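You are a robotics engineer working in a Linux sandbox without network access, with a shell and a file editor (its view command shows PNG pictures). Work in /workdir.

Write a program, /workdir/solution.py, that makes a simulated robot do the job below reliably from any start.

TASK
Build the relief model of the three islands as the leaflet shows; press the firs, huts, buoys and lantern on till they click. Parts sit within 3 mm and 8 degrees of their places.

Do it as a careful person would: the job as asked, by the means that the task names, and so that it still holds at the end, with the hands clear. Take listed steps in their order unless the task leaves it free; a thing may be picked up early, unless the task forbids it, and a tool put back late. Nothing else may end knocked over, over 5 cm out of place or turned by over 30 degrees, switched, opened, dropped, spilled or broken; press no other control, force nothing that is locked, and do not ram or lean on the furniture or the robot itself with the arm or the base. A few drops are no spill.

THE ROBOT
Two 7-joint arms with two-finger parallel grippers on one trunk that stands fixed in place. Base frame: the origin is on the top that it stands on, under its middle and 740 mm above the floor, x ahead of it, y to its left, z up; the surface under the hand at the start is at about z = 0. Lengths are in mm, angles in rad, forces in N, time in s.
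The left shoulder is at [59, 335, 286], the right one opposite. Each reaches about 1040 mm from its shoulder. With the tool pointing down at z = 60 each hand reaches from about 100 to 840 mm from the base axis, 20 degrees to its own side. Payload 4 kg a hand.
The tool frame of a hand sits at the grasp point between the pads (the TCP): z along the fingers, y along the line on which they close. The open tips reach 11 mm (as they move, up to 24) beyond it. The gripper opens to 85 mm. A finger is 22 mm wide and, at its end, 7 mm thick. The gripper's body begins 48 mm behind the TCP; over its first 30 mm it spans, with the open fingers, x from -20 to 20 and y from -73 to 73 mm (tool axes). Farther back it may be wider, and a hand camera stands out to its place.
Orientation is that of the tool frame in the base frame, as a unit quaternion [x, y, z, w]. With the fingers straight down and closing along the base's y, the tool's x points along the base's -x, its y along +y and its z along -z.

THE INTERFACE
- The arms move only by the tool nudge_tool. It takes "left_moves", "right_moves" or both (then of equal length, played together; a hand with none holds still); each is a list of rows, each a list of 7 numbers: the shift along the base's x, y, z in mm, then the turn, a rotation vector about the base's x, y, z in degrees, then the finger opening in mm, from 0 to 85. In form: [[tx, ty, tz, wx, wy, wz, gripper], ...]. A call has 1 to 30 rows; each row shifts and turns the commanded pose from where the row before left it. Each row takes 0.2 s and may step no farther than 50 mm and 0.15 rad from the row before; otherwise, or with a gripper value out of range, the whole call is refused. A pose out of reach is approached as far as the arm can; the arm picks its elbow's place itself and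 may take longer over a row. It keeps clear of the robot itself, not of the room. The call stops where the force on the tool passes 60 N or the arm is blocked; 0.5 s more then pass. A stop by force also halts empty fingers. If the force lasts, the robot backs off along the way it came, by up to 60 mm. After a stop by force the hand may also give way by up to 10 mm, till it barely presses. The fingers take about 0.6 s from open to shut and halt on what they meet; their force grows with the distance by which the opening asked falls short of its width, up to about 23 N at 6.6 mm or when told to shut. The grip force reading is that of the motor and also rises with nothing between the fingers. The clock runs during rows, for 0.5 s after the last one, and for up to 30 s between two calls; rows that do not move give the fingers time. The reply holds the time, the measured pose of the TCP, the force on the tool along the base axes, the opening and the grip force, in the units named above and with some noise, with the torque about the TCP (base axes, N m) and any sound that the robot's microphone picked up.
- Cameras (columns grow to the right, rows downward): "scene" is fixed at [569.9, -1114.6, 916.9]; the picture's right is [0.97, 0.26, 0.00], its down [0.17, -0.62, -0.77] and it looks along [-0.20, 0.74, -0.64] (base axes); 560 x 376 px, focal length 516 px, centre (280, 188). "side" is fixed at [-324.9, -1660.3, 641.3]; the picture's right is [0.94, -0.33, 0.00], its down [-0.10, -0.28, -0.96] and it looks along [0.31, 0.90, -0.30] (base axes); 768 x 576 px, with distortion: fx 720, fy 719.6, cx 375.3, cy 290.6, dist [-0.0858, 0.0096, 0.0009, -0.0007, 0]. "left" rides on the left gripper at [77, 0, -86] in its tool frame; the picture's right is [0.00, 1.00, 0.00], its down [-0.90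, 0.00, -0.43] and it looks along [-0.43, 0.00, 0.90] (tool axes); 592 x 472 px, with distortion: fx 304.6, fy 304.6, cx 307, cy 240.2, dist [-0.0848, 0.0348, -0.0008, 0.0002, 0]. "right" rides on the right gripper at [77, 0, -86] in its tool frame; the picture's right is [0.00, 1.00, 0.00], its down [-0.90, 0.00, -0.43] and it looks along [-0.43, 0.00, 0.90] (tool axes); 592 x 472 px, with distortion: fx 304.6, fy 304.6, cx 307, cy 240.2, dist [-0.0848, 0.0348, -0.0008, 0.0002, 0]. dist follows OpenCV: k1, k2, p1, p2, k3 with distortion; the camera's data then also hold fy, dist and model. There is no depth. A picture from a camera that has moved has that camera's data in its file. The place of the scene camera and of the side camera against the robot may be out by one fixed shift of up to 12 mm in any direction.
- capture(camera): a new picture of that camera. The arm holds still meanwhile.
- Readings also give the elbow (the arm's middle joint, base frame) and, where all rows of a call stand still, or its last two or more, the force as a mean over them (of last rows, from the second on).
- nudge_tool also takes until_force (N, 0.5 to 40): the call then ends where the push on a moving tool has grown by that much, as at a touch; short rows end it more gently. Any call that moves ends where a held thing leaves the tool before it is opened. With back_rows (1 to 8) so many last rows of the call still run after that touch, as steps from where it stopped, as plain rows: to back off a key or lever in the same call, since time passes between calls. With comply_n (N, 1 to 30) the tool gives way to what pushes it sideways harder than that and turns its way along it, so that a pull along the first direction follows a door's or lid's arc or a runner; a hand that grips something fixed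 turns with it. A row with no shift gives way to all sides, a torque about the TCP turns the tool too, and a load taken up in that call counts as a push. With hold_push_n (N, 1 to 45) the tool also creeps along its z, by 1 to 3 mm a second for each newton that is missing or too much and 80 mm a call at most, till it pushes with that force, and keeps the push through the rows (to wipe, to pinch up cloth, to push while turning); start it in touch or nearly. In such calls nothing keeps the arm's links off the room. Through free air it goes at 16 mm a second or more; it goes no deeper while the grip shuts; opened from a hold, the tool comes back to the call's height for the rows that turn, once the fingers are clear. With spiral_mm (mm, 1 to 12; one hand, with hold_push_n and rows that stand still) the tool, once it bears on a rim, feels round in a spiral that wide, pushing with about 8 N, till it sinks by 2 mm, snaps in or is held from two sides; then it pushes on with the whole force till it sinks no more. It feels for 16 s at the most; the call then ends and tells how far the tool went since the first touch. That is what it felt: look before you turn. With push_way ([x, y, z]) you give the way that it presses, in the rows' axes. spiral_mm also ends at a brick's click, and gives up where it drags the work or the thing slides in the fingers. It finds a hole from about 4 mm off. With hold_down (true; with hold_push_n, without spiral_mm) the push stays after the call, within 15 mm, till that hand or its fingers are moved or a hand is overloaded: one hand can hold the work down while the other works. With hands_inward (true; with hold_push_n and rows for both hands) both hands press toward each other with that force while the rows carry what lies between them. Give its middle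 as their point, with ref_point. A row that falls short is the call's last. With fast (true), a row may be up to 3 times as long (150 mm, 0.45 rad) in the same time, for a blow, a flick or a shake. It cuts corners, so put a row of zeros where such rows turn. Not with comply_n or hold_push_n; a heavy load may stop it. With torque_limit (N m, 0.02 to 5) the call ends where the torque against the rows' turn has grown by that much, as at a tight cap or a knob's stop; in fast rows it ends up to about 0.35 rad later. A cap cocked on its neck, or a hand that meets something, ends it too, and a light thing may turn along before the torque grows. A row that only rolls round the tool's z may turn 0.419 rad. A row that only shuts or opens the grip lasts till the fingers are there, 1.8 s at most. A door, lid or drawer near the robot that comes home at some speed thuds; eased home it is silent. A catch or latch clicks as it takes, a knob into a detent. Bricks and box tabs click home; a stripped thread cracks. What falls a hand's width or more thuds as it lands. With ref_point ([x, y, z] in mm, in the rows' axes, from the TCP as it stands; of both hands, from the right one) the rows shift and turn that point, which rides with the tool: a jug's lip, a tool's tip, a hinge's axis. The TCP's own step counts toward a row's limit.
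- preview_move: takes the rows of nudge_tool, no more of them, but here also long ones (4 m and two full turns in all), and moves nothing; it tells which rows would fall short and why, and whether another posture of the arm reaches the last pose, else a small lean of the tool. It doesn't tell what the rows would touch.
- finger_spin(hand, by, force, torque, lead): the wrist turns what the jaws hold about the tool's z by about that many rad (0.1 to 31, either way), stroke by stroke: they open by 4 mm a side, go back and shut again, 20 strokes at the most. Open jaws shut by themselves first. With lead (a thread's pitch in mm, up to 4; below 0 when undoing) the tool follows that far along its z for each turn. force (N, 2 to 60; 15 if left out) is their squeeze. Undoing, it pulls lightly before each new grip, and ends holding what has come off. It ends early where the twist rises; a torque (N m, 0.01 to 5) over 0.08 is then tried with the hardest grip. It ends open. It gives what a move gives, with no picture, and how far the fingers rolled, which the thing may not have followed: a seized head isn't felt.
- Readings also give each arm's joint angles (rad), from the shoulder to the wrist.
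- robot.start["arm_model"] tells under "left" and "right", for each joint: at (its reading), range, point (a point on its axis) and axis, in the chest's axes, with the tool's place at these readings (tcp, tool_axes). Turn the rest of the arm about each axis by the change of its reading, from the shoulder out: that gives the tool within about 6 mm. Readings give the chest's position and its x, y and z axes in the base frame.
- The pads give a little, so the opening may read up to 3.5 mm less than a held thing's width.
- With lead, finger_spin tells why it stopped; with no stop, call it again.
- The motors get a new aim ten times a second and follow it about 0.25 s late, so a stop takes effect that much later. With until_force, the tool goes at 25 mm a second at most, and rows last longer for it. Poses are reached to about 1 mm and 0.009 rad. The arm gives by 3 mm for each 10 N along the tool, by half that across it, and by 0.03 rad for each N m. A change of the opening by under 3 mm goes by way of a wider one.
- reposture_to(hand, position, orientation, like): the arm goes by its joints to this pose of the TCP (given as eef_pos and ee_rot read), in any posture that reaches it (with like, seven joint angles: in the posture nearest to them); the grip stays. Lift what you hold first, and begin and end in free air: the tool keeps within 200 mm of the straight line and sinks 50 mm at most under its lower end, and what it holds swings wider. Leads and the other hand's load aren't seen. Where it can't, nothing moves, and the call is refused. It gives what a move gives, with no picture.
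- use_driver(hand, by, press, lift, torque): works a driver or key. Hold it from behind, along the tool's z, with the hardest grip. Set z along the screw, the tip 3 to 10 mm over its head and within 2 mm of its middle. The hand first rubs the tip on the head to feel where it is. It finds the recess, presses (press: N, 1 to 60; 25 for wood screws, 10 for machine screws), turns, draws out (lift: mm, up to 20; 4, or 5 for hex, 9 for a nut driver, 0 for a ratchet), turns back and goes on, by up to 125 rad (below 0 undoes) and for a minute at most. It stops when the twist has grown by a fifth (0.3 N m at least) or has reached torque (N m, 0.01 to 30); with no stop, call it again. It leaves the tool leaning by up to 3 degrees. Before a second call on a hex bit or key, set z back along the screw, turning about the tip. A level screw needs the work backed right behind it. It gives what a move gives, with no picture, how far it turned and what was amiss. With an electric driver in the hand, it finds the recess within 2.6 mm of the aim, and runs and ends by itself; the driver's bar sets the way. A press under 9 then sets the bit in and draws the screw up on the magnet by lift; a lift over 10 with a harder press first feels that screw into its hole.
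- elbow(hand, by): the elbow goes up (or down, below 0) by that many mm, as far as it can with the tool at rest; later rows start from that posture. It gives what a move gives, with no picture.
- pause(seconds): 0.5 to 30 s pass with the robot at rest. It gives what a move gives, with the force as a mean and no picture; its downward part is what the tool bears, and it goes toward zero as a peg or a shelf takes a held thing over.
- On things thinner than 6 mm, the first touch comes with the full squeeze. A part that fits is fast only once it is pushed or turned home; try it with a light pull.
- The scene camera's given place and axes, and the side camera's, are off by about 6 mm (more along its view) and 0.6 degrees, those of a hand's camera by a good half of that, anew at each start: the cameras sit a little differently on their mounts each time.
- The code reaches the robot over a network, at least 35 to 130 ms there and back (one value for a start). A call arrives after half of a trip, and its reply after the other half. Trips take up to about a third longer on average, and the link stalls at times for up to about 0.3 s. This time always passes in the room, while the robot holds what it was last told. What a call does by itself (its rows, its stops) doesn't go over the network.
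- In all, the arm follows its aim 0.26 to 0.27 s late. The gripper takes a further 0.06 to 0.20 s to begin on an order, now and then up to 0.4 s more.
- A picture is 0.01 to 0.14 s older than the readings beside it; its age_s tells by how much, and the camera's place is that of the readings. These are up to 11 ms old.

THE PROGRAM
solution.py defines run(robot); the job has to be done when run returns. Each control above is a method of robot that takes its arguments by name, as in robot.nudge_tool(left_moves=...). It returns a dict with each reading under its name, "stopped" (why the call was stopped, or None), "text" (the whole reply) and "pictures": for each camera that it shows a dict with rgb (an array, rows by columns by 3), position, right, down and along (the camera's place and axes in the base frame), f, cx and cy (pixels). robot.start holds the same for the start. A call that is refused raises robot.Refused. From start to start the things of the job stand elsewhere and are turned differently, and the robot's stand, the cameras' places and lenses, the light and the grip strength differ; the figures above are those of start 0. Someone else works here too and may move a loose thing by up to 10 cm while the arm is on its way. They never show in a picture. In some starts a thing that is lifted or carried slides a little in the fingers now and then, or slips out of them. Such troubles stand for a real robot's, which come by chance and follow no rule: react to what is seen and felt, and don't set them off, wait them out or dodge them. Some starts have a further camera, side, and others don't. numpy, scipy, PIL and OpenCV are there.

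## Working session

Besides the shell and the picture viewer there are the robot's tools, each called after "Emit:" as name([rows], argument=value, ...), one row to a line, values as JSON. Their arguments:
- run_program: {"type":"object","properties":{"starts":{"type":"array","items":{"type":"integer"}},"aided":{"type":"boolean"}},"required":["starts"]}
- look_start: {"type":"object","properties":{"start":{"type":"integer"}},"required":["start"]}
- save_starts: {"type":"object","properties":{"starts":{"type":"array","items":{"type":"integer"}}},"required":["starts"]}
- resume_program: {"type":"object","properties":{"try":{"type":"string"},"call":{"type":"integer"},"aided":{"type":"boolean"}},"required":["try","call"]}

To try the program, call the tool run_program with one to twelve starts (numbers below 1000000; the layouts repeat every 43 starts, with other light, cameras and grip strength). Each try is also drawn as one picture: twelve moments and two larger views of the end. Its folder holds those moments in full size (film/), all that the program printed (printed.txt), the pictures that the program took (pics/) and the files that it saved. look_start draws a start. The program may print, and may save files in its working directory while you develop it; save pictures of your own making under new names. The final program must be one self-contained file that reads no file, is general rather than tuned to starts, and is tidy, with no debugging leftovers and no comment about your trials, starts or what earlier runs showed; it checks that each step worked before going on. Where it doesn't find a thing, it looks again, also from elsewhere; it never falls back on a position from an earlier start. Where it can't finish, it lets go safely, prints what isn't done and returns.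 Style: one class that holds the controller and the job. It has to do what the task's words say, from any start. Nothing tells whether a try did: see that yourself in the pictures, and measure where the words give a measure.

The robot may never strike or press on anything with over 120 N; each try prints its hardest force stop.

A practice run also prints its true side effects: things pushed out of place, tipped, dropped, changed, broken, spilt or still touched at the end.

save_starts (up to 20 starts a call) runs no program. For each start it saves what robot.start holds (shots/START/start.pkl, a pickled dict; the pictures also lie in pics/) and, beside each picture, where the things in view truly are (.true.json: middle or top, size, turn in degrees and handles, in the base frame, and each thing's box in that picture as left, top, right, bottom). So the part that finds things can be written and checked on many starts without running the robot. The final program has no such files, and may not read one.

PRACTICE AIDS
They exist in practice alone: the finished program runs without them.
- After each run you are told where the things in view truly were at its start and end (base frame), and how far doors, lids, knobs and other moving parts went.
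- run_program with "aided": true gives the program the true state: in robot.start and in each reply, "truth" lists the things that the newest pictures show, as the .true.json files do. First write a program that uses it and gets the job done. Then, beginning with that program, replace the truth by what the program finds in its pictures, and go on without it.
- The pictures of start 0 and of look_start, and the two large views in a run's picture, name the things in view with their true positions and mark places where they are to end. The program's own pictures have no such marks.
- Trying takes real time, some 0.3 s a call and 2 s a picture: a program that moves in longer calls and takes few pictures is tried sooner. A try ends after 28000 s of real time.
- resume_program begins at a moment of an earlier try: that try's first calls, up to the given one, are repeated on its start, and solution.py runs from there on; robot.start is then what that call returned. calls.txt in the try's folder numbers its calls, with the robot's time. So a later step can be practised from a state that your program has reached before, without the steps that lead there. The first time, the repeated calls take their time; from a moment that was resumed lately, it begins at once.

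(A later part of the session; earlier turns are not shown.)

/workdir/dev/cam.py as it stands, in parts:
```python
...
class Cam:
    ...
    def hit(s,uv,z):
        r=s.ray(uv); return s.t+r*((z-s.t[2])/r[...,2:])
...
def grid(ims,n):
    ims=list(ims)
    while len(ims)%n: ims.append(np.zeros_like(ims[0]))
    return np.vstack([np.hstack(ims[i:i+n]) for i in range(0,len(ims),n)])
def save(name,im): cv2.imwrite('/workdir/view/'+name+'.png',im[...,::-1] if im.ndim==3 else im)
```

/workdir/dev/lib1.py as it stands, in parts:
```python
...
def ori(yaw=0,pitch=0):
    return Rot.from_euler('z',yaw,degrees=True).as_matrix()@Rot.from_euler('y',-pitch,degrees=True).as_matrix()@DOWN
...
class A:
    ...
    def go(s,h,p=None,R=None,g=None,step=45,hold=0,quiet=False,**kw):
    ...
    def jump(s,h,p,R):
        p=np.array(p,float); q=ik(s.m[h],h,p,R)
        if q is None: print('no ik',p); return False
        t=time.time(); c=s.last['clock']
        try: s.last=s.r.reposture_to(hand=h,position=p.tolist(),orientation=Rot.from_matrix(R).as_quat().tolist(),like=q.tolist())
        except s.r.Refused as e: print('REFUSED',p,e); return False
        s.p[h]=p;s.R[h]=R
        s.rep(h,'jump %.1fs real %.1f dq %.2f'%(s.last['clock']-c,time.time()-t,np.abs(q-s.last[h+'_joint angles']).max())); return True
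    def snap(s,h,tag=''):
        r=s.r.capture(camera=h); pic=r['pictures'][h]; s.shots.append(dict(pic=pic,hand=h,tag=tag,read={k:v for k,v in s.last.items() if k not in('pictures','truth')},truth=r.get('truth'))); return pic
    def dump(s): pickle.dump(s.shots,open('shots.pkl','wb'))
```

Emit:
run_program(starts=[0])

```text
start 0: the program ran to its end; ended at 117 s after 53 calls; force stops 0; side effects: none; picture: runs/006_start0/film.png
truly, at the start (base frame, mm): blue sea board middle [295.0, -132.0, 52.0], turned -91.0 degrees; long sand layer middle [247.0, -394.0, 6.0], turned -85.0 degrees; long meadow layer middle [457.0, -125.0, 6.0], turned -87.0 degrees; long forest layer middle [133.0, 38.0, 6.0], turned -138.0 degrees; long hilltop layer middle [412.0, 180.0, 6.0], turned -4.0 degrees; round sand layer middle [286.0, 107.0, 6.0], turned -150.0 degrees; round meadow layer middle [88.0, -206.0, 6.0], turned -112.0 degrees; round rock layer middle [451.0, -293.0, 6.0], turned -77.0 degrees; oval sand layer middle [456.0, 53.0, 6.0], turned -84.0 degrees; oval meadow layer middle [446.0, -487.0, 6.0], turned -140.0 degrees; lighthouse tower middle [138.0, -370.0, 22.0], turned -104.0 degrees; orange model boat middle [306.0, 299.0, 10.0], turned 165.0 degrees; purple model boat middle [86.0, 160.0, 10.0], turned -105.0 degrees; model fir middle [332.0, -450.0, 19.0], turned -133.0 degrees; model fir middle [211.0, 235.0, 19.0], turned -165.0 degrees; model fir middle [355.0, -382.0, 19.0], turned 135.0 degrees
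truly, at the end (base frame, mm): blue sea board middle [295.0, -132.0, 52.0], turned -91.0 degrees; long sand layer middle [247.0, -394.0, 6.0], turned -85.0 degrees; long meadow layer middle [457.0, -125.0, 6.0], turned -87.0 degrees; long forest layer middle [133.0, 38.0, 6.0], turned -138.0 degrees; long hilltop layer middle [412.0, 180.0, 6.0], turned -4.0 degrees; round sand layer middle [286.0, 107.0, 6.0], turned -150.0 degrees; round meadow layer middle [88.0, -206.0, 6.0], turned -112.0 degrees; round rock layer middle [451.0, -293.0, 6.0], turned -77.0 degrees; oval sand layer middle [456.0, 53.0, 6.0], turned -84.0 degrees; oval meadow layer middle [446.0, -487.0, 6.0], turned -140.0 degrees; lighthouse tower middle [138.0, -370.0, 22.0], turned -104.0 degrees; orange model boat middle [306.0, 299.0, 10.0], turned 165.0 degrees; purple model boat middle [86.0, 160.0, 10.0], turned -105.0 degrees; model fir middle [332.0, -450.0, 19.0], turned -133.0 degrees; model fir middle [355.0, -382.0, 19.0], turned 135.0 degrees; model hut middle [520.0, -374.0, 14.0], turned -60.0 degrees
 M [0.01, -0.02, 0.01] w 85.2 0.2 
 r 90.8 at [ 329.  -130.6  199.7] err [-0.3  0.4 -0.6] [-4.  4. -2.] F [0.7, 0.5, 0.0] M [-0.02, -0.01, 0.01] w 85.2 0.1 
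 r 91.9 at [ 329.8 -130.4  200.5] err [0.5 0.3 0.2] [-4.  4. -2.] F [0.5, 0.3, -0.3] M [-0.01, -0.01, 0.0] w 85.2 0.1 
 r 92.9 at [ 330.  -131.3  200.6] err [ 0.7 -0.9  0.3] [-4.  4. -2.] F [-0.2, 0.2, 0.1] M [-0.01, 0.0, -0.01] w 85.2 0.1 
 r 93.9 at [ 329.6 -130.3  200.5] err [ 0.3 -0.2  0.2] [-4.  4. -2.] F [-0.5, 0.2, 0.4] M [-0.03, -0.03, -0.03] w 85.2 0.0 
 r 95.0 at [ 329.7 -130.3  200.6] err [0.4 0.1 0.3] [-4.  4. -2.] F [0.9, -0.2, -0.1] M [0.02, -0.01, -0.02] w 85.2 0.0 
 r 96.0 at [ 329.7 -130.5  201.7] err [0.4 0.2 1.4] [-4.  4. -2.] F [-0.1, 1.0, 0.5] M [-0.01, 0.02, 0.01] w 85.2 0.0 
 r 97.0 at [ 329.7 -130.5  200.5] err [0.4 0.5 0.2] [-4.  4. -2.] F [0.4, -0.1, -0.5] M [-0.01, -0.01, 0.0] w 85.2 0.0 
 r 98.1 at [ 329.  -131.8  200.8] err [-0.3 -0.5  0.5] [-4.  4. -2.] F [-0.7, 0.6, 0.1] M [-0.02, 0.0, 0.01] w 85.2 0.1 
 r 99.1 at [ 329.  -131.8  200.7] err [-0.3 -0.2  0.4] [-4.  4. -2.] F [-0.3, 0.4, 0.5] M [-0.01, -0.01, 0.02] w 85.2 0.0 
down
 r 100.5 at [ 329.6 -131.9  189. ] err [ 0.3 -0.3  0.7] [-4.  4. -2.] F [-0.7, 0.3, 0.2] M [-0.01, -0.04, -0.01] w 85.2 0.1 
 r 101.9 at [ 328.8 -131.8  176. ] err [-0.5 -0.2 -0.3] [-4.  4. -2.] F [0.1, 0.0, 0.6] M [-0.01, -0.02, 0.02] w 85.2 0.2 
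 r 103.4 at [ 329.1 -132.5  164.7] err [-0.2 -0.9  0.4] [-4.  4. -2.] F [0.5, 0.4, -0.4] M [-0.02, 0.03, -0.04] w 85.2 0.0 
 r 104.8 at [ 328.8 -131.3  152.1] err [-0.5  0.3 -0.2] [-4.  4. -2.] F [-0.4, -0.2, 0.4] M [0.02, -0.01, -0.01] w 85.2 0.0 
 r 106.6 at [ 328.1 -131.8  201.3] err [-1.2 -0.2  1. ] [-2.  0. -2.] F [0.1, -0.3, -0.2] M [0.0, -0.02, -0.04] w 85.2 0.1 
 r 108.5 at [ 328.2 -131.7  152.2] err [-1.1 -0.1 -0.1] [-2.  2.  0.] F [-0.7, -0.3, -0.9] M [-0.03, 0.03, 0.0] w 85.2 0.0 
 r 109.5 at [ 328.6 -129.4  200.8] err [-0.7  2.2  0.5] [ 0.  0. -2.] F [0.9, -0.1, -0.3] M [0.02, -0.01, 0.01] w 85.2 0.1 
 r 111.1 at [ 328.6 -129.4  200.7] err [-0.7  2.2  0.4] [-2.  0. -2.] F [0.19, 0.08, 0.13] M [-0.02, -0.03, 0.0] w 59.8 0.0 
 r 113.0 at [ 328.6 -129.4  200.7] err [-0.7  2.2  0.4] [-2.  0. -2.] F [-0.1, 0.05, 0.05] M [0.03, -0.02, 0.0] w 40.1 0.0 
 r 114.8 at [ 328.6 -129.4  200.7] err [-0.7  2.2  0.4] [-2.  0. -2.] F [0.29, 0.09, 0.01] M [0.03, 0.0, -0.03] w 20.0 0.1 
 r 116.8 at [ 328.6 -129.4  200.7] err [-0.7  2.2  0.4] [-2.  0. -2.] F [0.2, -0.02, -0.01] M [-0.01, 0.01, -0.01] w 0.0 17.7
```

```bash
cd /workdir; d=$(ls -d runs/* | tail -1); echo $d; head -n 36 $d/printed.txt | sed 's/ F \[.*w / w /'
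```

```text
runs/006_start0
jump 14.8s real 5.8 dq 0.07 l 14.8 at [350.5 620.3 350.1] err [0.5 0.3 0.1] [ 2. -2. -2.] w 85.4 0.0 
jump 2.9s real 1.1 dq 0.01 r 17.7 at [399.8  50.5 330.2] err [-0.2  0.5  0.2] [ 1.82 -0.28 -2.17] w 85.2 0.0 
 r 18.9 at [399.9  50.1 330.4] err [-0.1  0.1  0.4] [ 3.81 -0.28 -2.34] w 85.2 0.0 
jump 2.8s real 1.0 dq 0.01 r 21.7 at [ 399.7 -250.5  329.9] err [-0.3 -0.5 -0.1] [ 0.   -2.27  0.  ] w 85.2 0.0 
 r 22.9 at [ 399.8 -250.   329.7] err [-0.2  0.  -0.3] [-1.99 -2.27  0.17] w 85.2 0.1 
jump 17.1s real 6.5 dq 0.01 r 40.0 at [ 400.  -549.9  330. ] err [0.  0.1 0. ] [2.17 5.7  1.82] w 85.2 0.1 
 r 41.2 at [ 400.  -549.8  330.2] err [0.  0.2 0.2] [2.17 3.71 1.82] w 85.2 0.0 
jump 13.8s real 5.0 dq 0.03 r 55.0 at [ 380.  -550.4  330.2] err [ 0.  -0.4  0.2] [2.75 0.24 4.18] w 85.2 0.0 
 r 56.3 at [ 380.  -550.3  330.2] err [ 0.  -0.3  0.2] [2.75 0.24 4.18] w 85.2 0.1 
jump 8.7s real 3.2 dq 0.08 r 65.0 at [ 380.2 -150.   329.5] err [ 0.2  0.  -0.5] [-0.63  1.63 -0.5 ] w 85.2 0.0 
 r 66.2 at [ 380.3 -150.1  329.5] err [ 0.3 -0.1 -0.5] [-0.63  1.63 -0.5 ] w 85.2 0.0 
jump 10.6s real 3.6 dq 0.06 r 76.8 at [ 329.6 -130.3  200.1] err [-0.4 -0.3  0.1] [-4.  4. -2.] w 85.2 0.1 
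 r 78.0 at [ 330.4 -129.2  199.8] err [ 0.   0.5 -0.1] [-4.  4. -2.] w 85.2 0.1 
 r 79.2 at [ 330.4 -129.2  199.8] err [ 0.4  1.3 -0.3] [-4.  4. -2.] w 85.2 0.0 
 r 80.4 at [ 329.4 -129.3  199.9] err [-0.2  2.  -0.4] [-4.  4. -2.] w 85.2 0.2 
small steps
 r 81.5 at [ 329.6 -130.2  200. ] err [-0.3  1.1 -0.3] [-4.  4. -2.] w 85.2 0.0 
 r 82.6 at [ 329.6 -130.2  200. ] err [-0.6  1.1 -0.3] [-4.  4. -2.] w 85.2 0.0 
 r 83.6 at [ 329.6 -130.2  200. ] err [-0.9  1.1 -0.3] [-4.  4. -2.] w 85.2 0.0 
 r 84.7 at [ 329.6 -130.2  200. ] err [-1.2  1.1 -0.3] [-4.  4. -2.] w 85.2 0.1 
 r 85.7 at [ 329.6 -131.3  199.7] err [-0.9  0.  -0.6] [-4.  4. -2.] w 85.2 0.0 
 r 86.7 at [ 329.6 -131.2  199.7] err [-0.6  0.1 -0.6] [-4.  4. -2.] w 85.2 0.0 
 r 87.8 at [ 329.6 -131.3  199.7] err [-0.3  0.  -0.6] [-4.  4. -2.] w 85.2 0.0 
 r 88.8 at [ 329.  -131.6  199.8] err [-0.6 -0.3 -0.5] [-4.  4. -2.] w 85.2 0.0 
 r 89.8 at [ 329.  -131.6  199.7] err [-0.3 -0.3 -0.6] [-4.  4. -2.] w 85.2 0.2 
 r 90.8 at [ 329.  -130.6  199.7] err [-0.3  0.4 -0.6] [-4.  4. -2.] w 85.2 0.1 
 r 91.9 at [ 329.8 -130.4  200.5] err [0.5 0.3 0.2] [-4.  4. -2.] w 85.2 0.1 
 r 92.9 at [ 330.  -131.3  200.6] err [ 0.7 -0.9  0.3] [-4.  4. -2.] w 85.2 0.1 
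 r 93.9 at [ 329.6 -130.3  200.5] err [ 0.3 -0.2  0.2] [-4.  4. -2.] w 85.2 0.0 
 r 95.0 at [ 329.7 -130.3  200.6] err [0.4 0.1 0.3] [-4.  4. -2.] w 85.2 0.0 
 r 96.0 at [ 329.7 -130.5  201.7] err [0.4 0.2 1.4] [-4.  4. -2.] w 85.2 0.0 
 r 97.0 at [ 329.7 -130.5  200.5] err [0.4 0.5 0.2] [-4.  4. -2.] w 85.2 0.0 
 r 98.1 at [ 329.  -131.8  200.8] err [-0.3 -0.5  0.5] [-4.  4. -2.] w 85.2 0.1 
 r 99.1 at [ 329.  -131.8  200.7] err [-0.3 -0.2  0.4] [-4.  4. -2.] w 85.2 0.0 
down
 r 100.5 at [ 329.6 -131.9  189. ] err [ 0.3 -0.3  0.7] [-4.  4. -2.] w 85.2 0.1 
```

```bash
cd /workdir/dev; python3 -c "
from cam import *
S=pickle.load(open('../runs/006_start0/shots.pkl','rb'))
corr=np.array([ 2.261,-0.117,-2.281,2.064,7.014,0.072])
save('a',grid([s['pic']['rgb'] for s in S],3))
c=Cam(S[0]['pic'],corr)
"
```

```text
(no output)
```

View /workdir/view/a.png

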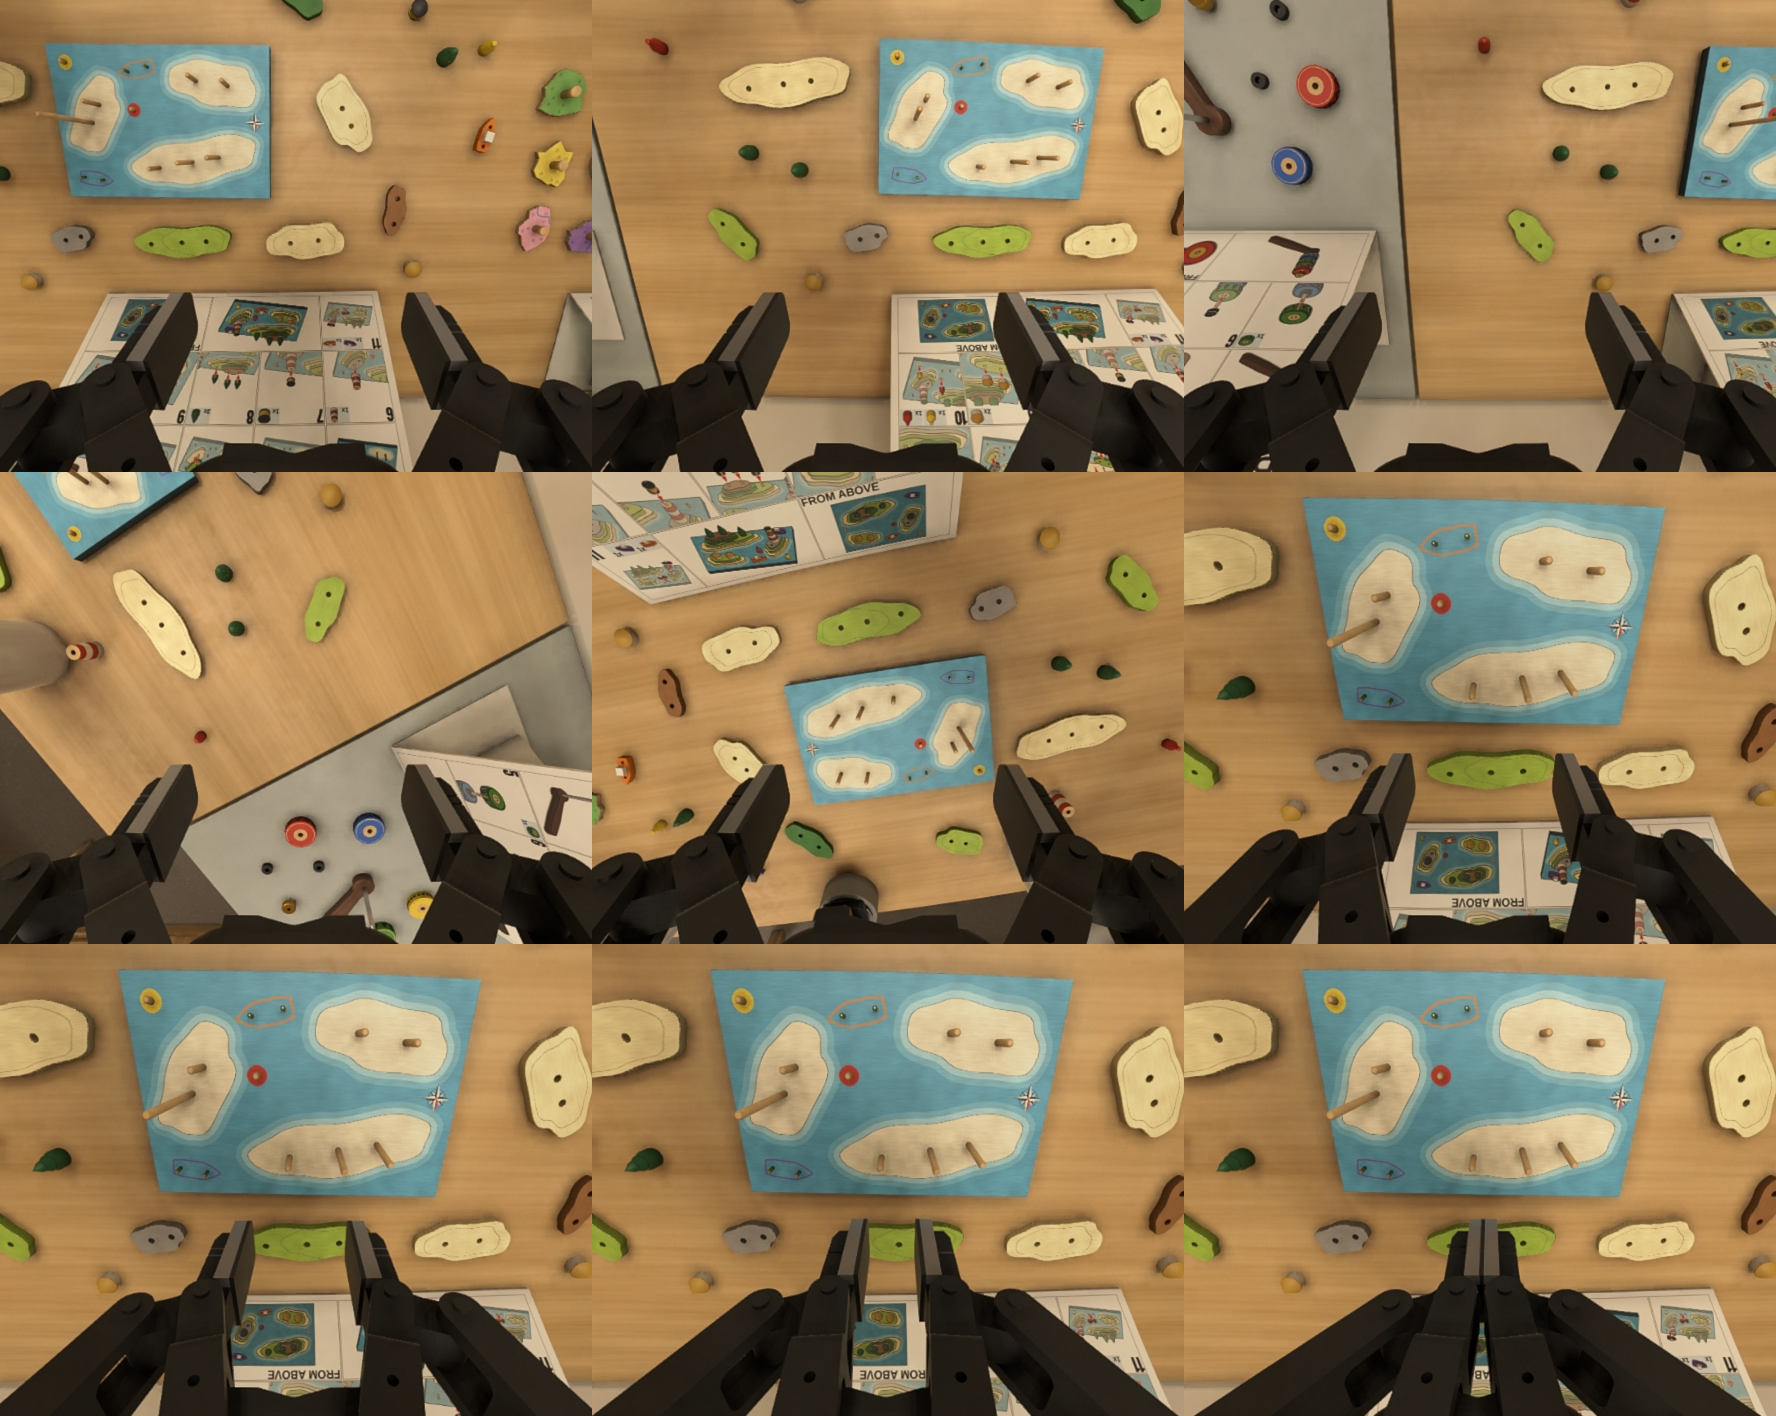

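```bash
cd /workdir/dev; python3 -c "
from cam import *
S=pickle.load(open('../runs/006_start0/shots.pkl','rb'))
corr=np.array([ 2.261,-0.117,-2.281,2.064,7.014,0.072])
c=Cam(S[0]['pic'],corr)
print(c.hit([412,268],15),c.hit([419,10],10),c.hit([487,48],10),Cam(S[2]['pic'],corr).hit([300,45],10))
"
```

```text
[495.72  211.384  15.   ] [159.498 194.385  10.   ] [200.007 286.046  10.   ] [ 199.791 -553.851   10.   ]
```

```bash
cd /workdir; cat > solution.py <<'EOF'
import sys
sys.path.insert(0,'/workdir/dev')
from lib1 import *
def run(robot):
    a=A(robot)
    a.go('left',[350,620,350],quiet=True)
    h='right'
    def view(tag,c,yaw,look,dist):
        # look: angle of the line of sight from the vertical
        pitch=look-25.6+8
        R=ori(yaw,pitch); al=R@np.array([-0.43,0,0.9]); dn=R@np.array([-0.9,0,-0.43])
        v=al-np.tan(np.radians(8))*dn; v/=np.linalg.norm(v)
        p=np.array(c)-dist*v-R@np.array([77,0,-86.])
        if a.jump(h,p,R): a.snap(h,tag)
    things=[('ovasan',456,53),('lonhil',412,180),('rousan',286,107),('lonfor',133,38),('lonmea',457,-125),('rouroc',451,-293),('ovamea',446,-487),('lonsan',247,-394),('roumea',88,-206)]
    for n,x,y in things:
        view(n,[x,y,11],180,5,205 if n not in('lonmea','lonsan','roumea') else 225)
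        view(n,[x,y,11],180 if n!='roumea' else 215,35,190 if n not in('lonmea','lonsan','roumea') else 235)
    for n,x,y,z,yaws in [('fir',332,-450,19,(130,180)),('rbuoy',200,-554,10,(130,180)),('tower',138,-370,22,(130,170)),('hut',520,-374,14,(100,140)),('oboat',306,299,10,(140,255)),('ybuoy',200,286,10,(140,200)),('lantern',159,194,8,(100,180)),('pboat',86,160,10,(100,165))]:
        view(n,[x,y,z],yaws[0],12,190)
        for yaw in yaws: view(n,[x,y,z],yaw,62,160)
    for x,y in ((340,-70),(250,-60),(270,-220),(350,-220)):
        for yaw,look,d in ((100,45,235),(180,45,235),(260,45,235),(180,8,230)):
            view('board',[x,y,40],yaw,look,d)
    a.dump()
EOF
```

```text
(no output)
```

Emit:
run_program(starts=[0])

```text
start 0: the program ran to its end; ended at 190 s after 101 calls; force stops 0; side effects: none; picture: runs/007_start0/film.png
truly, at the start (base frame, mm): blue sea board middle [295.0, -132.0, 52.0], turned -91.0 degrees; long sand layer middle [247.0, -394.0, 6.0], turned -85.0 degrees; long meadow layer middle [457.0, -125.0, 6.0], turned -87.0 degrees; long forest layer middle [133.0, 38.0, 6.0], turned -138.0 degrees; long hilltop layer middle [412.0, 180.0, 6.0], turned -4.0 degrees; round sand layer middle [286.0, 107.0, 6.0], turned -150.0 degrees; round meadow layer middle [88.0, -206.0, 6.0], turned -112.0 degrees; round rock layer middle [451.0, -293.0, 6.0], turned -77.0 degrees; oval sand layer middle [456.0, 53.0, 6.0], turned -84.0 degrees; oval meadow layer middle [446.0, -487.0, 6.0], turned -140.0 degrees; lighthouse tower middle [138.0, -370.0, 22.0], turned -104.0 degrees; orange model boat middle [306.0, 299.0, 10.0], turned 165.0 degrees; purple model boat middle [86.0, 160.0, 10.0], turned -105.0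 degrees; model fir middle [332.0, -450.0, 19.0], turned -133.0 degrees; model fir middle [211.0, 235.0, 19.0], turned -165.0 degrees; model fir middle [355.0, -382.0, 19.0], turned 135.0 degrees
truly, at the end (base frame, mm): blue sea board middle [282.0, -131.0, 52.0], turned -86.0 degrees; long sand layer middle [247.0, -394.0, 6.0], turned -85.0 degrees; long meadow layer middle [311.0, 100.0, 6.0], turned -65.0 degrees; long forest layer middle [133.0, 38.0, 6.0], turned -138.0 degrees; long hilltop layer middle [288.0, 348.0, 6.0], turned 29.0 degrees; round sand layer middle [245.0, 106.0, 6.0], turned -99.0 degrees; round meadow layer middle [88.0, -206.0, 6.0], turned -112.0 degrees; round rock layer middle [451.0, -293.0, 6.0], turned -77.0 degrees; oval sand layer middle [280.0, 300.0, 6.0], turned -151.0 degrees; oval meadow layer middle [446.0, -487.0, 6.0], turned -140.0 degrees; lighthouse tower middle [138.0, -370.0, 22.0], turned -104.0 degrees; orange model boat middle [258.0, 355.0, 10.0], turned -140.0 degrees; purple model boat middle [86.0, 160.0, 10.0], turned -105.0 degrees; model fir middle [332.0, -450.0, 19.0], turned -133.0 degrees; model fir middle [355.0, -382.0, 19.0], turned 135.0 degrees; model hut middle [520.0, -374.0, 14.0], turned -60.0 degrees
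 far: 54 N stops so far: 5
jump 3.9s real 1.7 dq 0.04 r 152.2 at [ 259.6 -117.4  165. ] err [-0.48 -0.23 -0.43] [-4.03 -0.7   0.21] F [-0.5, -0.5, -0.5] M [0.0, 0.01, 0.0] w 85.2 0.2  hardest press of base, trunk or arm so far: 54 N stops so far: 5
jump 3.0s real 1.7 dq 0.00 r 155.2 at [308.1 -60.  165.7] err [0.05 0.   0.27] [ 1.47 -1.84 -2.42] F [0.8, -1.2, 0.4] M [0.01, -0.05, 0.01] w 85.2 0.0  hardest press of base, trunk or arm so far: 54 N stops so far: 5
jump 3.4s real 1.3 dq 0.02 r 158.6 at [259.6  -2.1 165.1] err [-0.48  0.73 -0.33] [ 1.12 -2.53  3.26] F [0.6, 0.4, 0.6] M [-0.02, -0.02, -0.01] w 85.2 0.0  hardest press of base, trunk or arm so far: 54 N stops so far: 5
jump 5.6s real 2.3 dq 0.02 r 164.2 at [220.5 -60.  170. ] err [ 0.32  0.   -0.16] [ 4.15  1.44 -1.66] F [-0.3, 0.9, 0.9] M [0.02, -0.01, -0.01] w 85.2 0.0  hardest press of base, trunk or arm so far: 54 N stops so far: 5
jump 5.2s real 2.2 dq 0.05 r 169.4 at [ 279.8 -277.   165.5] err [-0.28  0.17  0.07] [ 4.79  0.74 -2.47] F [0.9, -0.2, -0.2] M [-0.02, 0.02, 0.01] w 85.2 0.1  hardest press of base, trunk or arm so far: 54 N stops so far: 5
jump 2.7s real 1.2 dq 0.00 r 172.1 at [ 327.7 -219.6  165.6] err [-0.35  0.4   0.17] [-1.47  2.52  2.42] F [0.1, -0.3, 0.5] M [-0.04, 0.02, -0.05] w 85.2 0.2  hardest press of base, trunk or arm so far: 54 N stops so far: 5
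jump 2.8s real 1.2 dq 0.03 r 174.9 at [ 279.9 -162.6  165.3] err [-0.18  0.23 -0.13] [ 0.75 -2.84  1.77] F [0.5, -0.2, 0.6] M [-0.02, 0.04, 0.02] w 85.2 0.0  hardest press of base, trunk or arm so far: 54 N stops so far: 5
no ik [ 240.18 -220.    170.16]
jump 4.7s real 2.0 dq 0.03 r 179.6 at [ 359.7 -277.9  165.1] err [-0.38 -0.73 -0.33] [ 0.5  -1.35 -1.46] F [0.6, -0.1, -0.8] M [-0.02, -0.01, 0.01] w 85.2 0.1  hardest press of base, trunk or arm so far: 54 N stops so far: 5
jump 2.8s real 1.2 dq 0.01 r 182.4 at [ 408.5 -219.3  165.4] err [ 0.45  0.7  -0.03] [ 2.42 -1.84  1.47] F [0.2, -0.1, 0.6] M [-0.02, 0.01, 0.0] w 85.2 0.1  hardest press of base, trunk or arm so far: 54 N stops so far: 5
jump 3.2s real 1.3 dq 0.02 r 185.6 at [ 360.7 -163.   165.7] err [ 0.62 -0.17  0.27] [-0.5  -1.35  1.46] F [-0.8, 0.0, -0.1] M [0.0, 0.01, 0.0] w 85.2 0.1  hardest press of base, trunk or arm so far: 54 N stops so far: 5
jump 4.2s real 1.8 dq 0.08 r 189.8 at [ 320.5 -219.8  169.7] err [ 0.32  0.2  -0.46] [ 2.33  1.44 -3.82] F [0.0, 0.4, 0.1] M [0.02, 0.0, -0.01] w 85.2 0.1  hardest press of base, trunk or arm so far: 54 N stops so far: 5
```

```bash
cd /workdir; d=$(ls -d runs/* | tail -1); echo $d; grep -v '^jump' $d/printed.txt | cut -c1-300; cd dev;  python3 -c "
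from cam import *
S=pickle.load(open('../$d/shots.pkl','rb'))
print([s['tag'] for s in S])
sm=[s for s in S if s['tag'] in 'fir rbuoy tower hut oboat ybuoy lantern pboat'.split()]
save('a',grid([cv2.resize(s['pic']['rgb'][137:257,247:367],None,fx=2.5,fy=2.5,interpolation=cv2.INTER_CUBIC)[::-1,::-1] for s in sm],6))
"
```

```text
runs/007_start0
no ik [ 209.98 -394.    134.44]
no ik [  50.98 -206.    134.44]
no ik [ 181.4  -531.83  102.79]
no ik [ 119.4  -347.83  114.79]
no ik [312.73 324.12  77.7 ]
no ik [224.44 294.89  77.7 ]
no ik [ 90.52 134.39  77.7 ]
no ik [ 240.18 -220.    170.16]
['ovasan', 'ovasan', 'lonhil', 'lonhil', 'rousan', 'rousan', 'lonfor', 'lonfor', 'lonmea', 'lonmea', 'rouroc', 'rouroc', 'ovamea', 'ovamea', 'lonsan', 'roumea', 'fir', 'fir', 'fir', 'rbuoy', 'rbuoy', 'tower', 'tower', 'hut', 'hut', 'hut', 'oboat', 'oboat', 'ybuoy', 'ybuoy', 'lantern', 'lantern', 'lantern', 'pboat', 'pboat', 'board', 'board', 'board', 'board', 'board', 'board', 'board', 'board', 'board', 'board', 'board', 'board', 'board', 'board', 'board']
```

View /workdir/view/a.png

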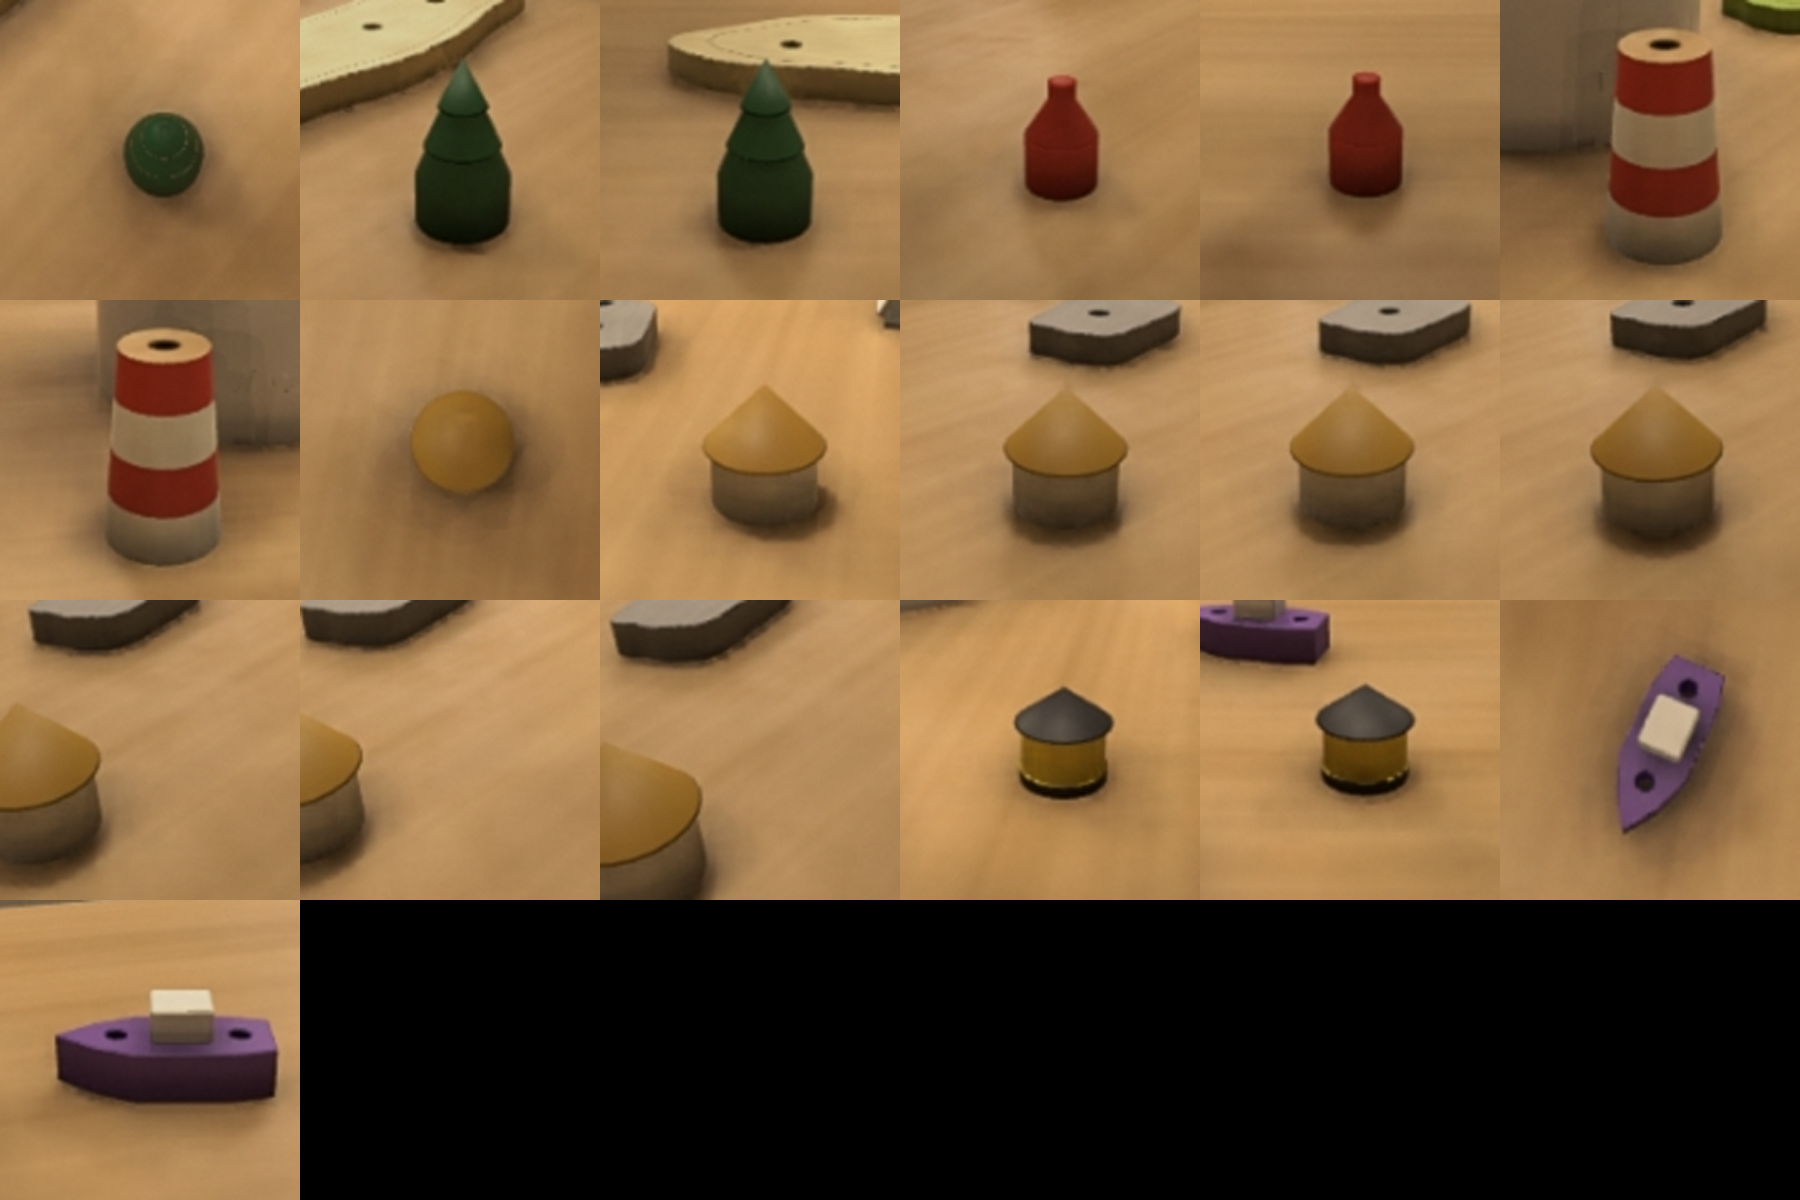

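```bash
cd /workdir; grep -n 'stops so far' runs/007_start0/printed.txt | head -8 | cut -c1-420; grep -n -B2 -m1 'stops so far' runs/007_start0/printed.txt | cut -c1-200;  grep -c . runs/007_start0/printed.txt; sed -n 1,24p runs/007_start0/printed.txt | cut -c1-75
```

```text
31:jump 1.3s real 0.6 dq 1.63 r 97.0 at [ 541.2 -387.2   81. ] err [ 257.37 -704.8   -21.79] [553.37 673.07  -3.04] F [0.9, -0.1, -0.3] M [0.02, -0.01, 0.01] w 85.2 0.1 stopped (right hand): the arm was blocked; the commanded pose is now the measured one the right wrist leant on something, up to 15 N stops so far: 1 stopped (right hand): the arm was blocked; the commanded pose is now the measured one
32:jump 2.3s real 1.1 dq 1.00 r 99.3 at [ 533.6 -381.8   77.4] err [ 207.68 -664.08   -0.3 ] [-26.09   1.61 -36.44] F [-0.6, -0.3, 0.1] M [0.02, 0.01, 0.01] w 85.2 0.0 stopped (right hand): the arm was blocked (hand on something outside); the commanded pose is now the measured one the right wrist leant on something, up to 60 N hardest press of base, trunk or arm so far: 54 N stops so far: 2 stopped (right hand): the 
34:jump 2.0s real 0.9 dq 1.69 r 101.3 at [ 542.3 -350.7   72.4] err [ 364.47 -655.3   -30.39] [445.7  675.67 -82.77] F [-0.5, 0.0, 0.0] M [0.01, 0.02, -0.02] w 85.2 0.0 stopped (right hand): the arm was blocked; the commanded pose is now the measured one the right wrist leant on something, up to 58 N hardest press of base, trunk or arm so far: 54 N stops so far: 3 stopped (right hand): the arm was blocked; the comman
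35:jump 1.4s real 0.6 dq 0.97 r 102.7 at [ 545.  -344.3   70.1] err [ 325.08 -613.58   -7.6 ] [-137.46   19.64  -44.93] F [-0.1, 0.0, -0.3] M [0.01, -0.01, -0.01] w 85.2 0.0 stopped (right hand): the arm was blocked; the commanded pose is now the measured one the right wrist leant on something, up to 38 N hardest press of base, trunk or arm so far: 54 N stops so far: 4 stopped (right hand): the arm was blocked; the c
37:jump 2.8s real 1.1 dq 2.18 r 105.5 at [ 532.1 -338.7   69.2] err [ 378.13 -561.2   -31.59] [618.81 496.32 520.7 ] F [0.5, -0.3, -0.1] M [-0.01, 0.04, -0.02] w 85.2 0.0 stopped (right hand): the arm was blocked (hand on something outside); the commanded pose is now the measured one the right wrist leant on something, up to 55 N hardest press of base, trunk or arm so far: 54 N stops so far: 5 stopped (right hand): t
38:jump 7.5s real 5.3 dq 0.10 r 113.0 at [163.4 168.5  75.6] err [-0.12  0.11 -0.1 ] [-3.58 -3.63 -1.6 ] F [0.2, 0.1, -0.6] M [0.01, -0.02, 0.0] w 85.2 0.0  hardest press of base, trunk or arm so far: 54 N stops so far: 5
39:jump 6.8s real 2.6 dq 0.01 r 119.8 at [185.  193.6  75.4] err [-0.  -0.4 -0.3] [-0.   -4.26  0.  ] F [0.1, -0.2, -0.7] M [0.01, -0.02, 0.0] w 85.2 0.1  hardest press of base, trunk or arm so far: 54 N stops so far: 5
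40:jump 6.9s real 2.8 dq 0.04 r 126.7 at [ 80.7 188.8 102.9] err [-0.27  0.3   0.11] [ 2.99 -4.04 -1.45] F [0.0, 0.3, -0.5] M [0.0, 0.02, 0.01] w 85.2 0.1  hardest press of base, trunk or arm so far: 54 N stops so far: 5
29-jump 3.2s real 1.5 dq 0.02 r 93.1 at [ 524.6 -399.4   81.5] err [ 0.08  0.21 -0.2 ] [-0.37  1.91  0.66] F [0.4, 0.6, -0.1] M [-0.01, 0.01, -0.01] w 85.2 0.1 
30-jump 2.6s real 1.0 dq 0.01 r 95.7 at [ 539.4 -390.2   81.9] err [-0.52  0.52  0.2 ] [ 0.5  -1.07  3.66] F [-0.1, 0.1, 0.0] M [-0.02, -0.02, -0.03] w 85.2 0.1 
31:jump 1.3s real 0.6 dq 1.63 r 97.0 at [ 541.2 -387.2   81. ] err [ 257.37 -704.8   -21.79] [553.37 673.07  -3.04] F [0.9, -0.1, -0.3] M [0.02, -0.01, 0.01] w 85.2 0.1 stopped (right hand): the arm w
58
jump 10.9s real 4.1 dq 0.02 r 14.8 at [417.2  53.2 114.7] err [-0.06  0.2  
jump 3.0s real 1.3 dq 0.01 r 17.8 at [466.1  52.8 107.9] err [ 0.48 -0.2   
jump 2.5s real 1.3 dq 0.01 r 20.3 at [373.2 180.2 114.7] err [-0.06  0.2   
jump 2.9s real 1.2 dq 0.02 r 23.2 at [421.1 180.1 107.3] err [-0.52  0.1  -
jump 3.8s real 1.9 dq 0.01 r 27.0 at [247.6 107.  114.3] err [ 0.34  0.   -
jump 2.7s real 1.1 dq 0.01 r 29.7 at [295.7 106.8 107.4] err [ 0.08 -0.2  -
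jump 3.9s real 1.5 dq 0.01 r 33.6 at [ 94.1  37.7 114.4] err [-0.16 -0.3  -
jump 3.6s real 1.4 dq 0.01 r 37.2 at [142.5  38.5 108.2] err [-0.12  0.5   
jump 2.4s real 1.4 dq 0.01 r 39.6 at [ 420.  -125.4  134.8] err [ 0.02 -0.4
jump 3.4s real 1.5 dq 0.02 r 43.0 at [ 492.  -124.9  144.7] err [-0.39  0.1
jump 4.0s real 1.6 dq 0.01 r 47.0 at [ 412.3 -293.1  114.7] err [ 0.04 -0.1
jump 3.4s real 1.3 dq 0.02 r 50.4 at [ 461.1 -292.9  107.5] err [ 0.48  0.1
jump 3.2s real 1.2 dq 0.01 r 53.6 at [ 407.  -487.4  115.2] err [-0.26 -0.4
jump 3.3s real 1.4 dq 0.01 r 56.9 at [ 456.2 -487.   107.8] err [0.58 0.   
no ik [ 209.98 -394.    134.44]
jump 2.6s real 1.2 dq 0.00 r 59.5 at [ 282.7 -393.9  144.5] err [ 0.31  0.1
no ik [  50.98 -206.    134.44]
jump 4.0s real 1.8 dq 0.09 r 63.5 at [ 117.  -185.8  144.1] err [ 0.01 -0.1
jump 4.2s real 2.1 dq 0.01 r 67.7 at [ 313.1 -427.9  111.6] err [-0.3  -0.0
jump 4.0s real 1.6 dq 0.01 r 71.7 at [ 349.2 -469.8   86.5] err [ 0.48  0.1
jump 2.3s real 1.0 dq 0.00 r 74.0 at [ 358.5 -450.3   86.5] err [ 0.5 -0.3 
no ik [ 181.4  -531.83  102.79]
jump 3.1s real 1.3 dq 0.02 r 77.1 at [ 216.9 -574.4   78.1] err [ 0.18 -0.4
jump 2.3s real 1.0 dq 0.00 r 79.4 at [ 226.3 -553.8   77.4] err [ 0.3  0.2 
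```

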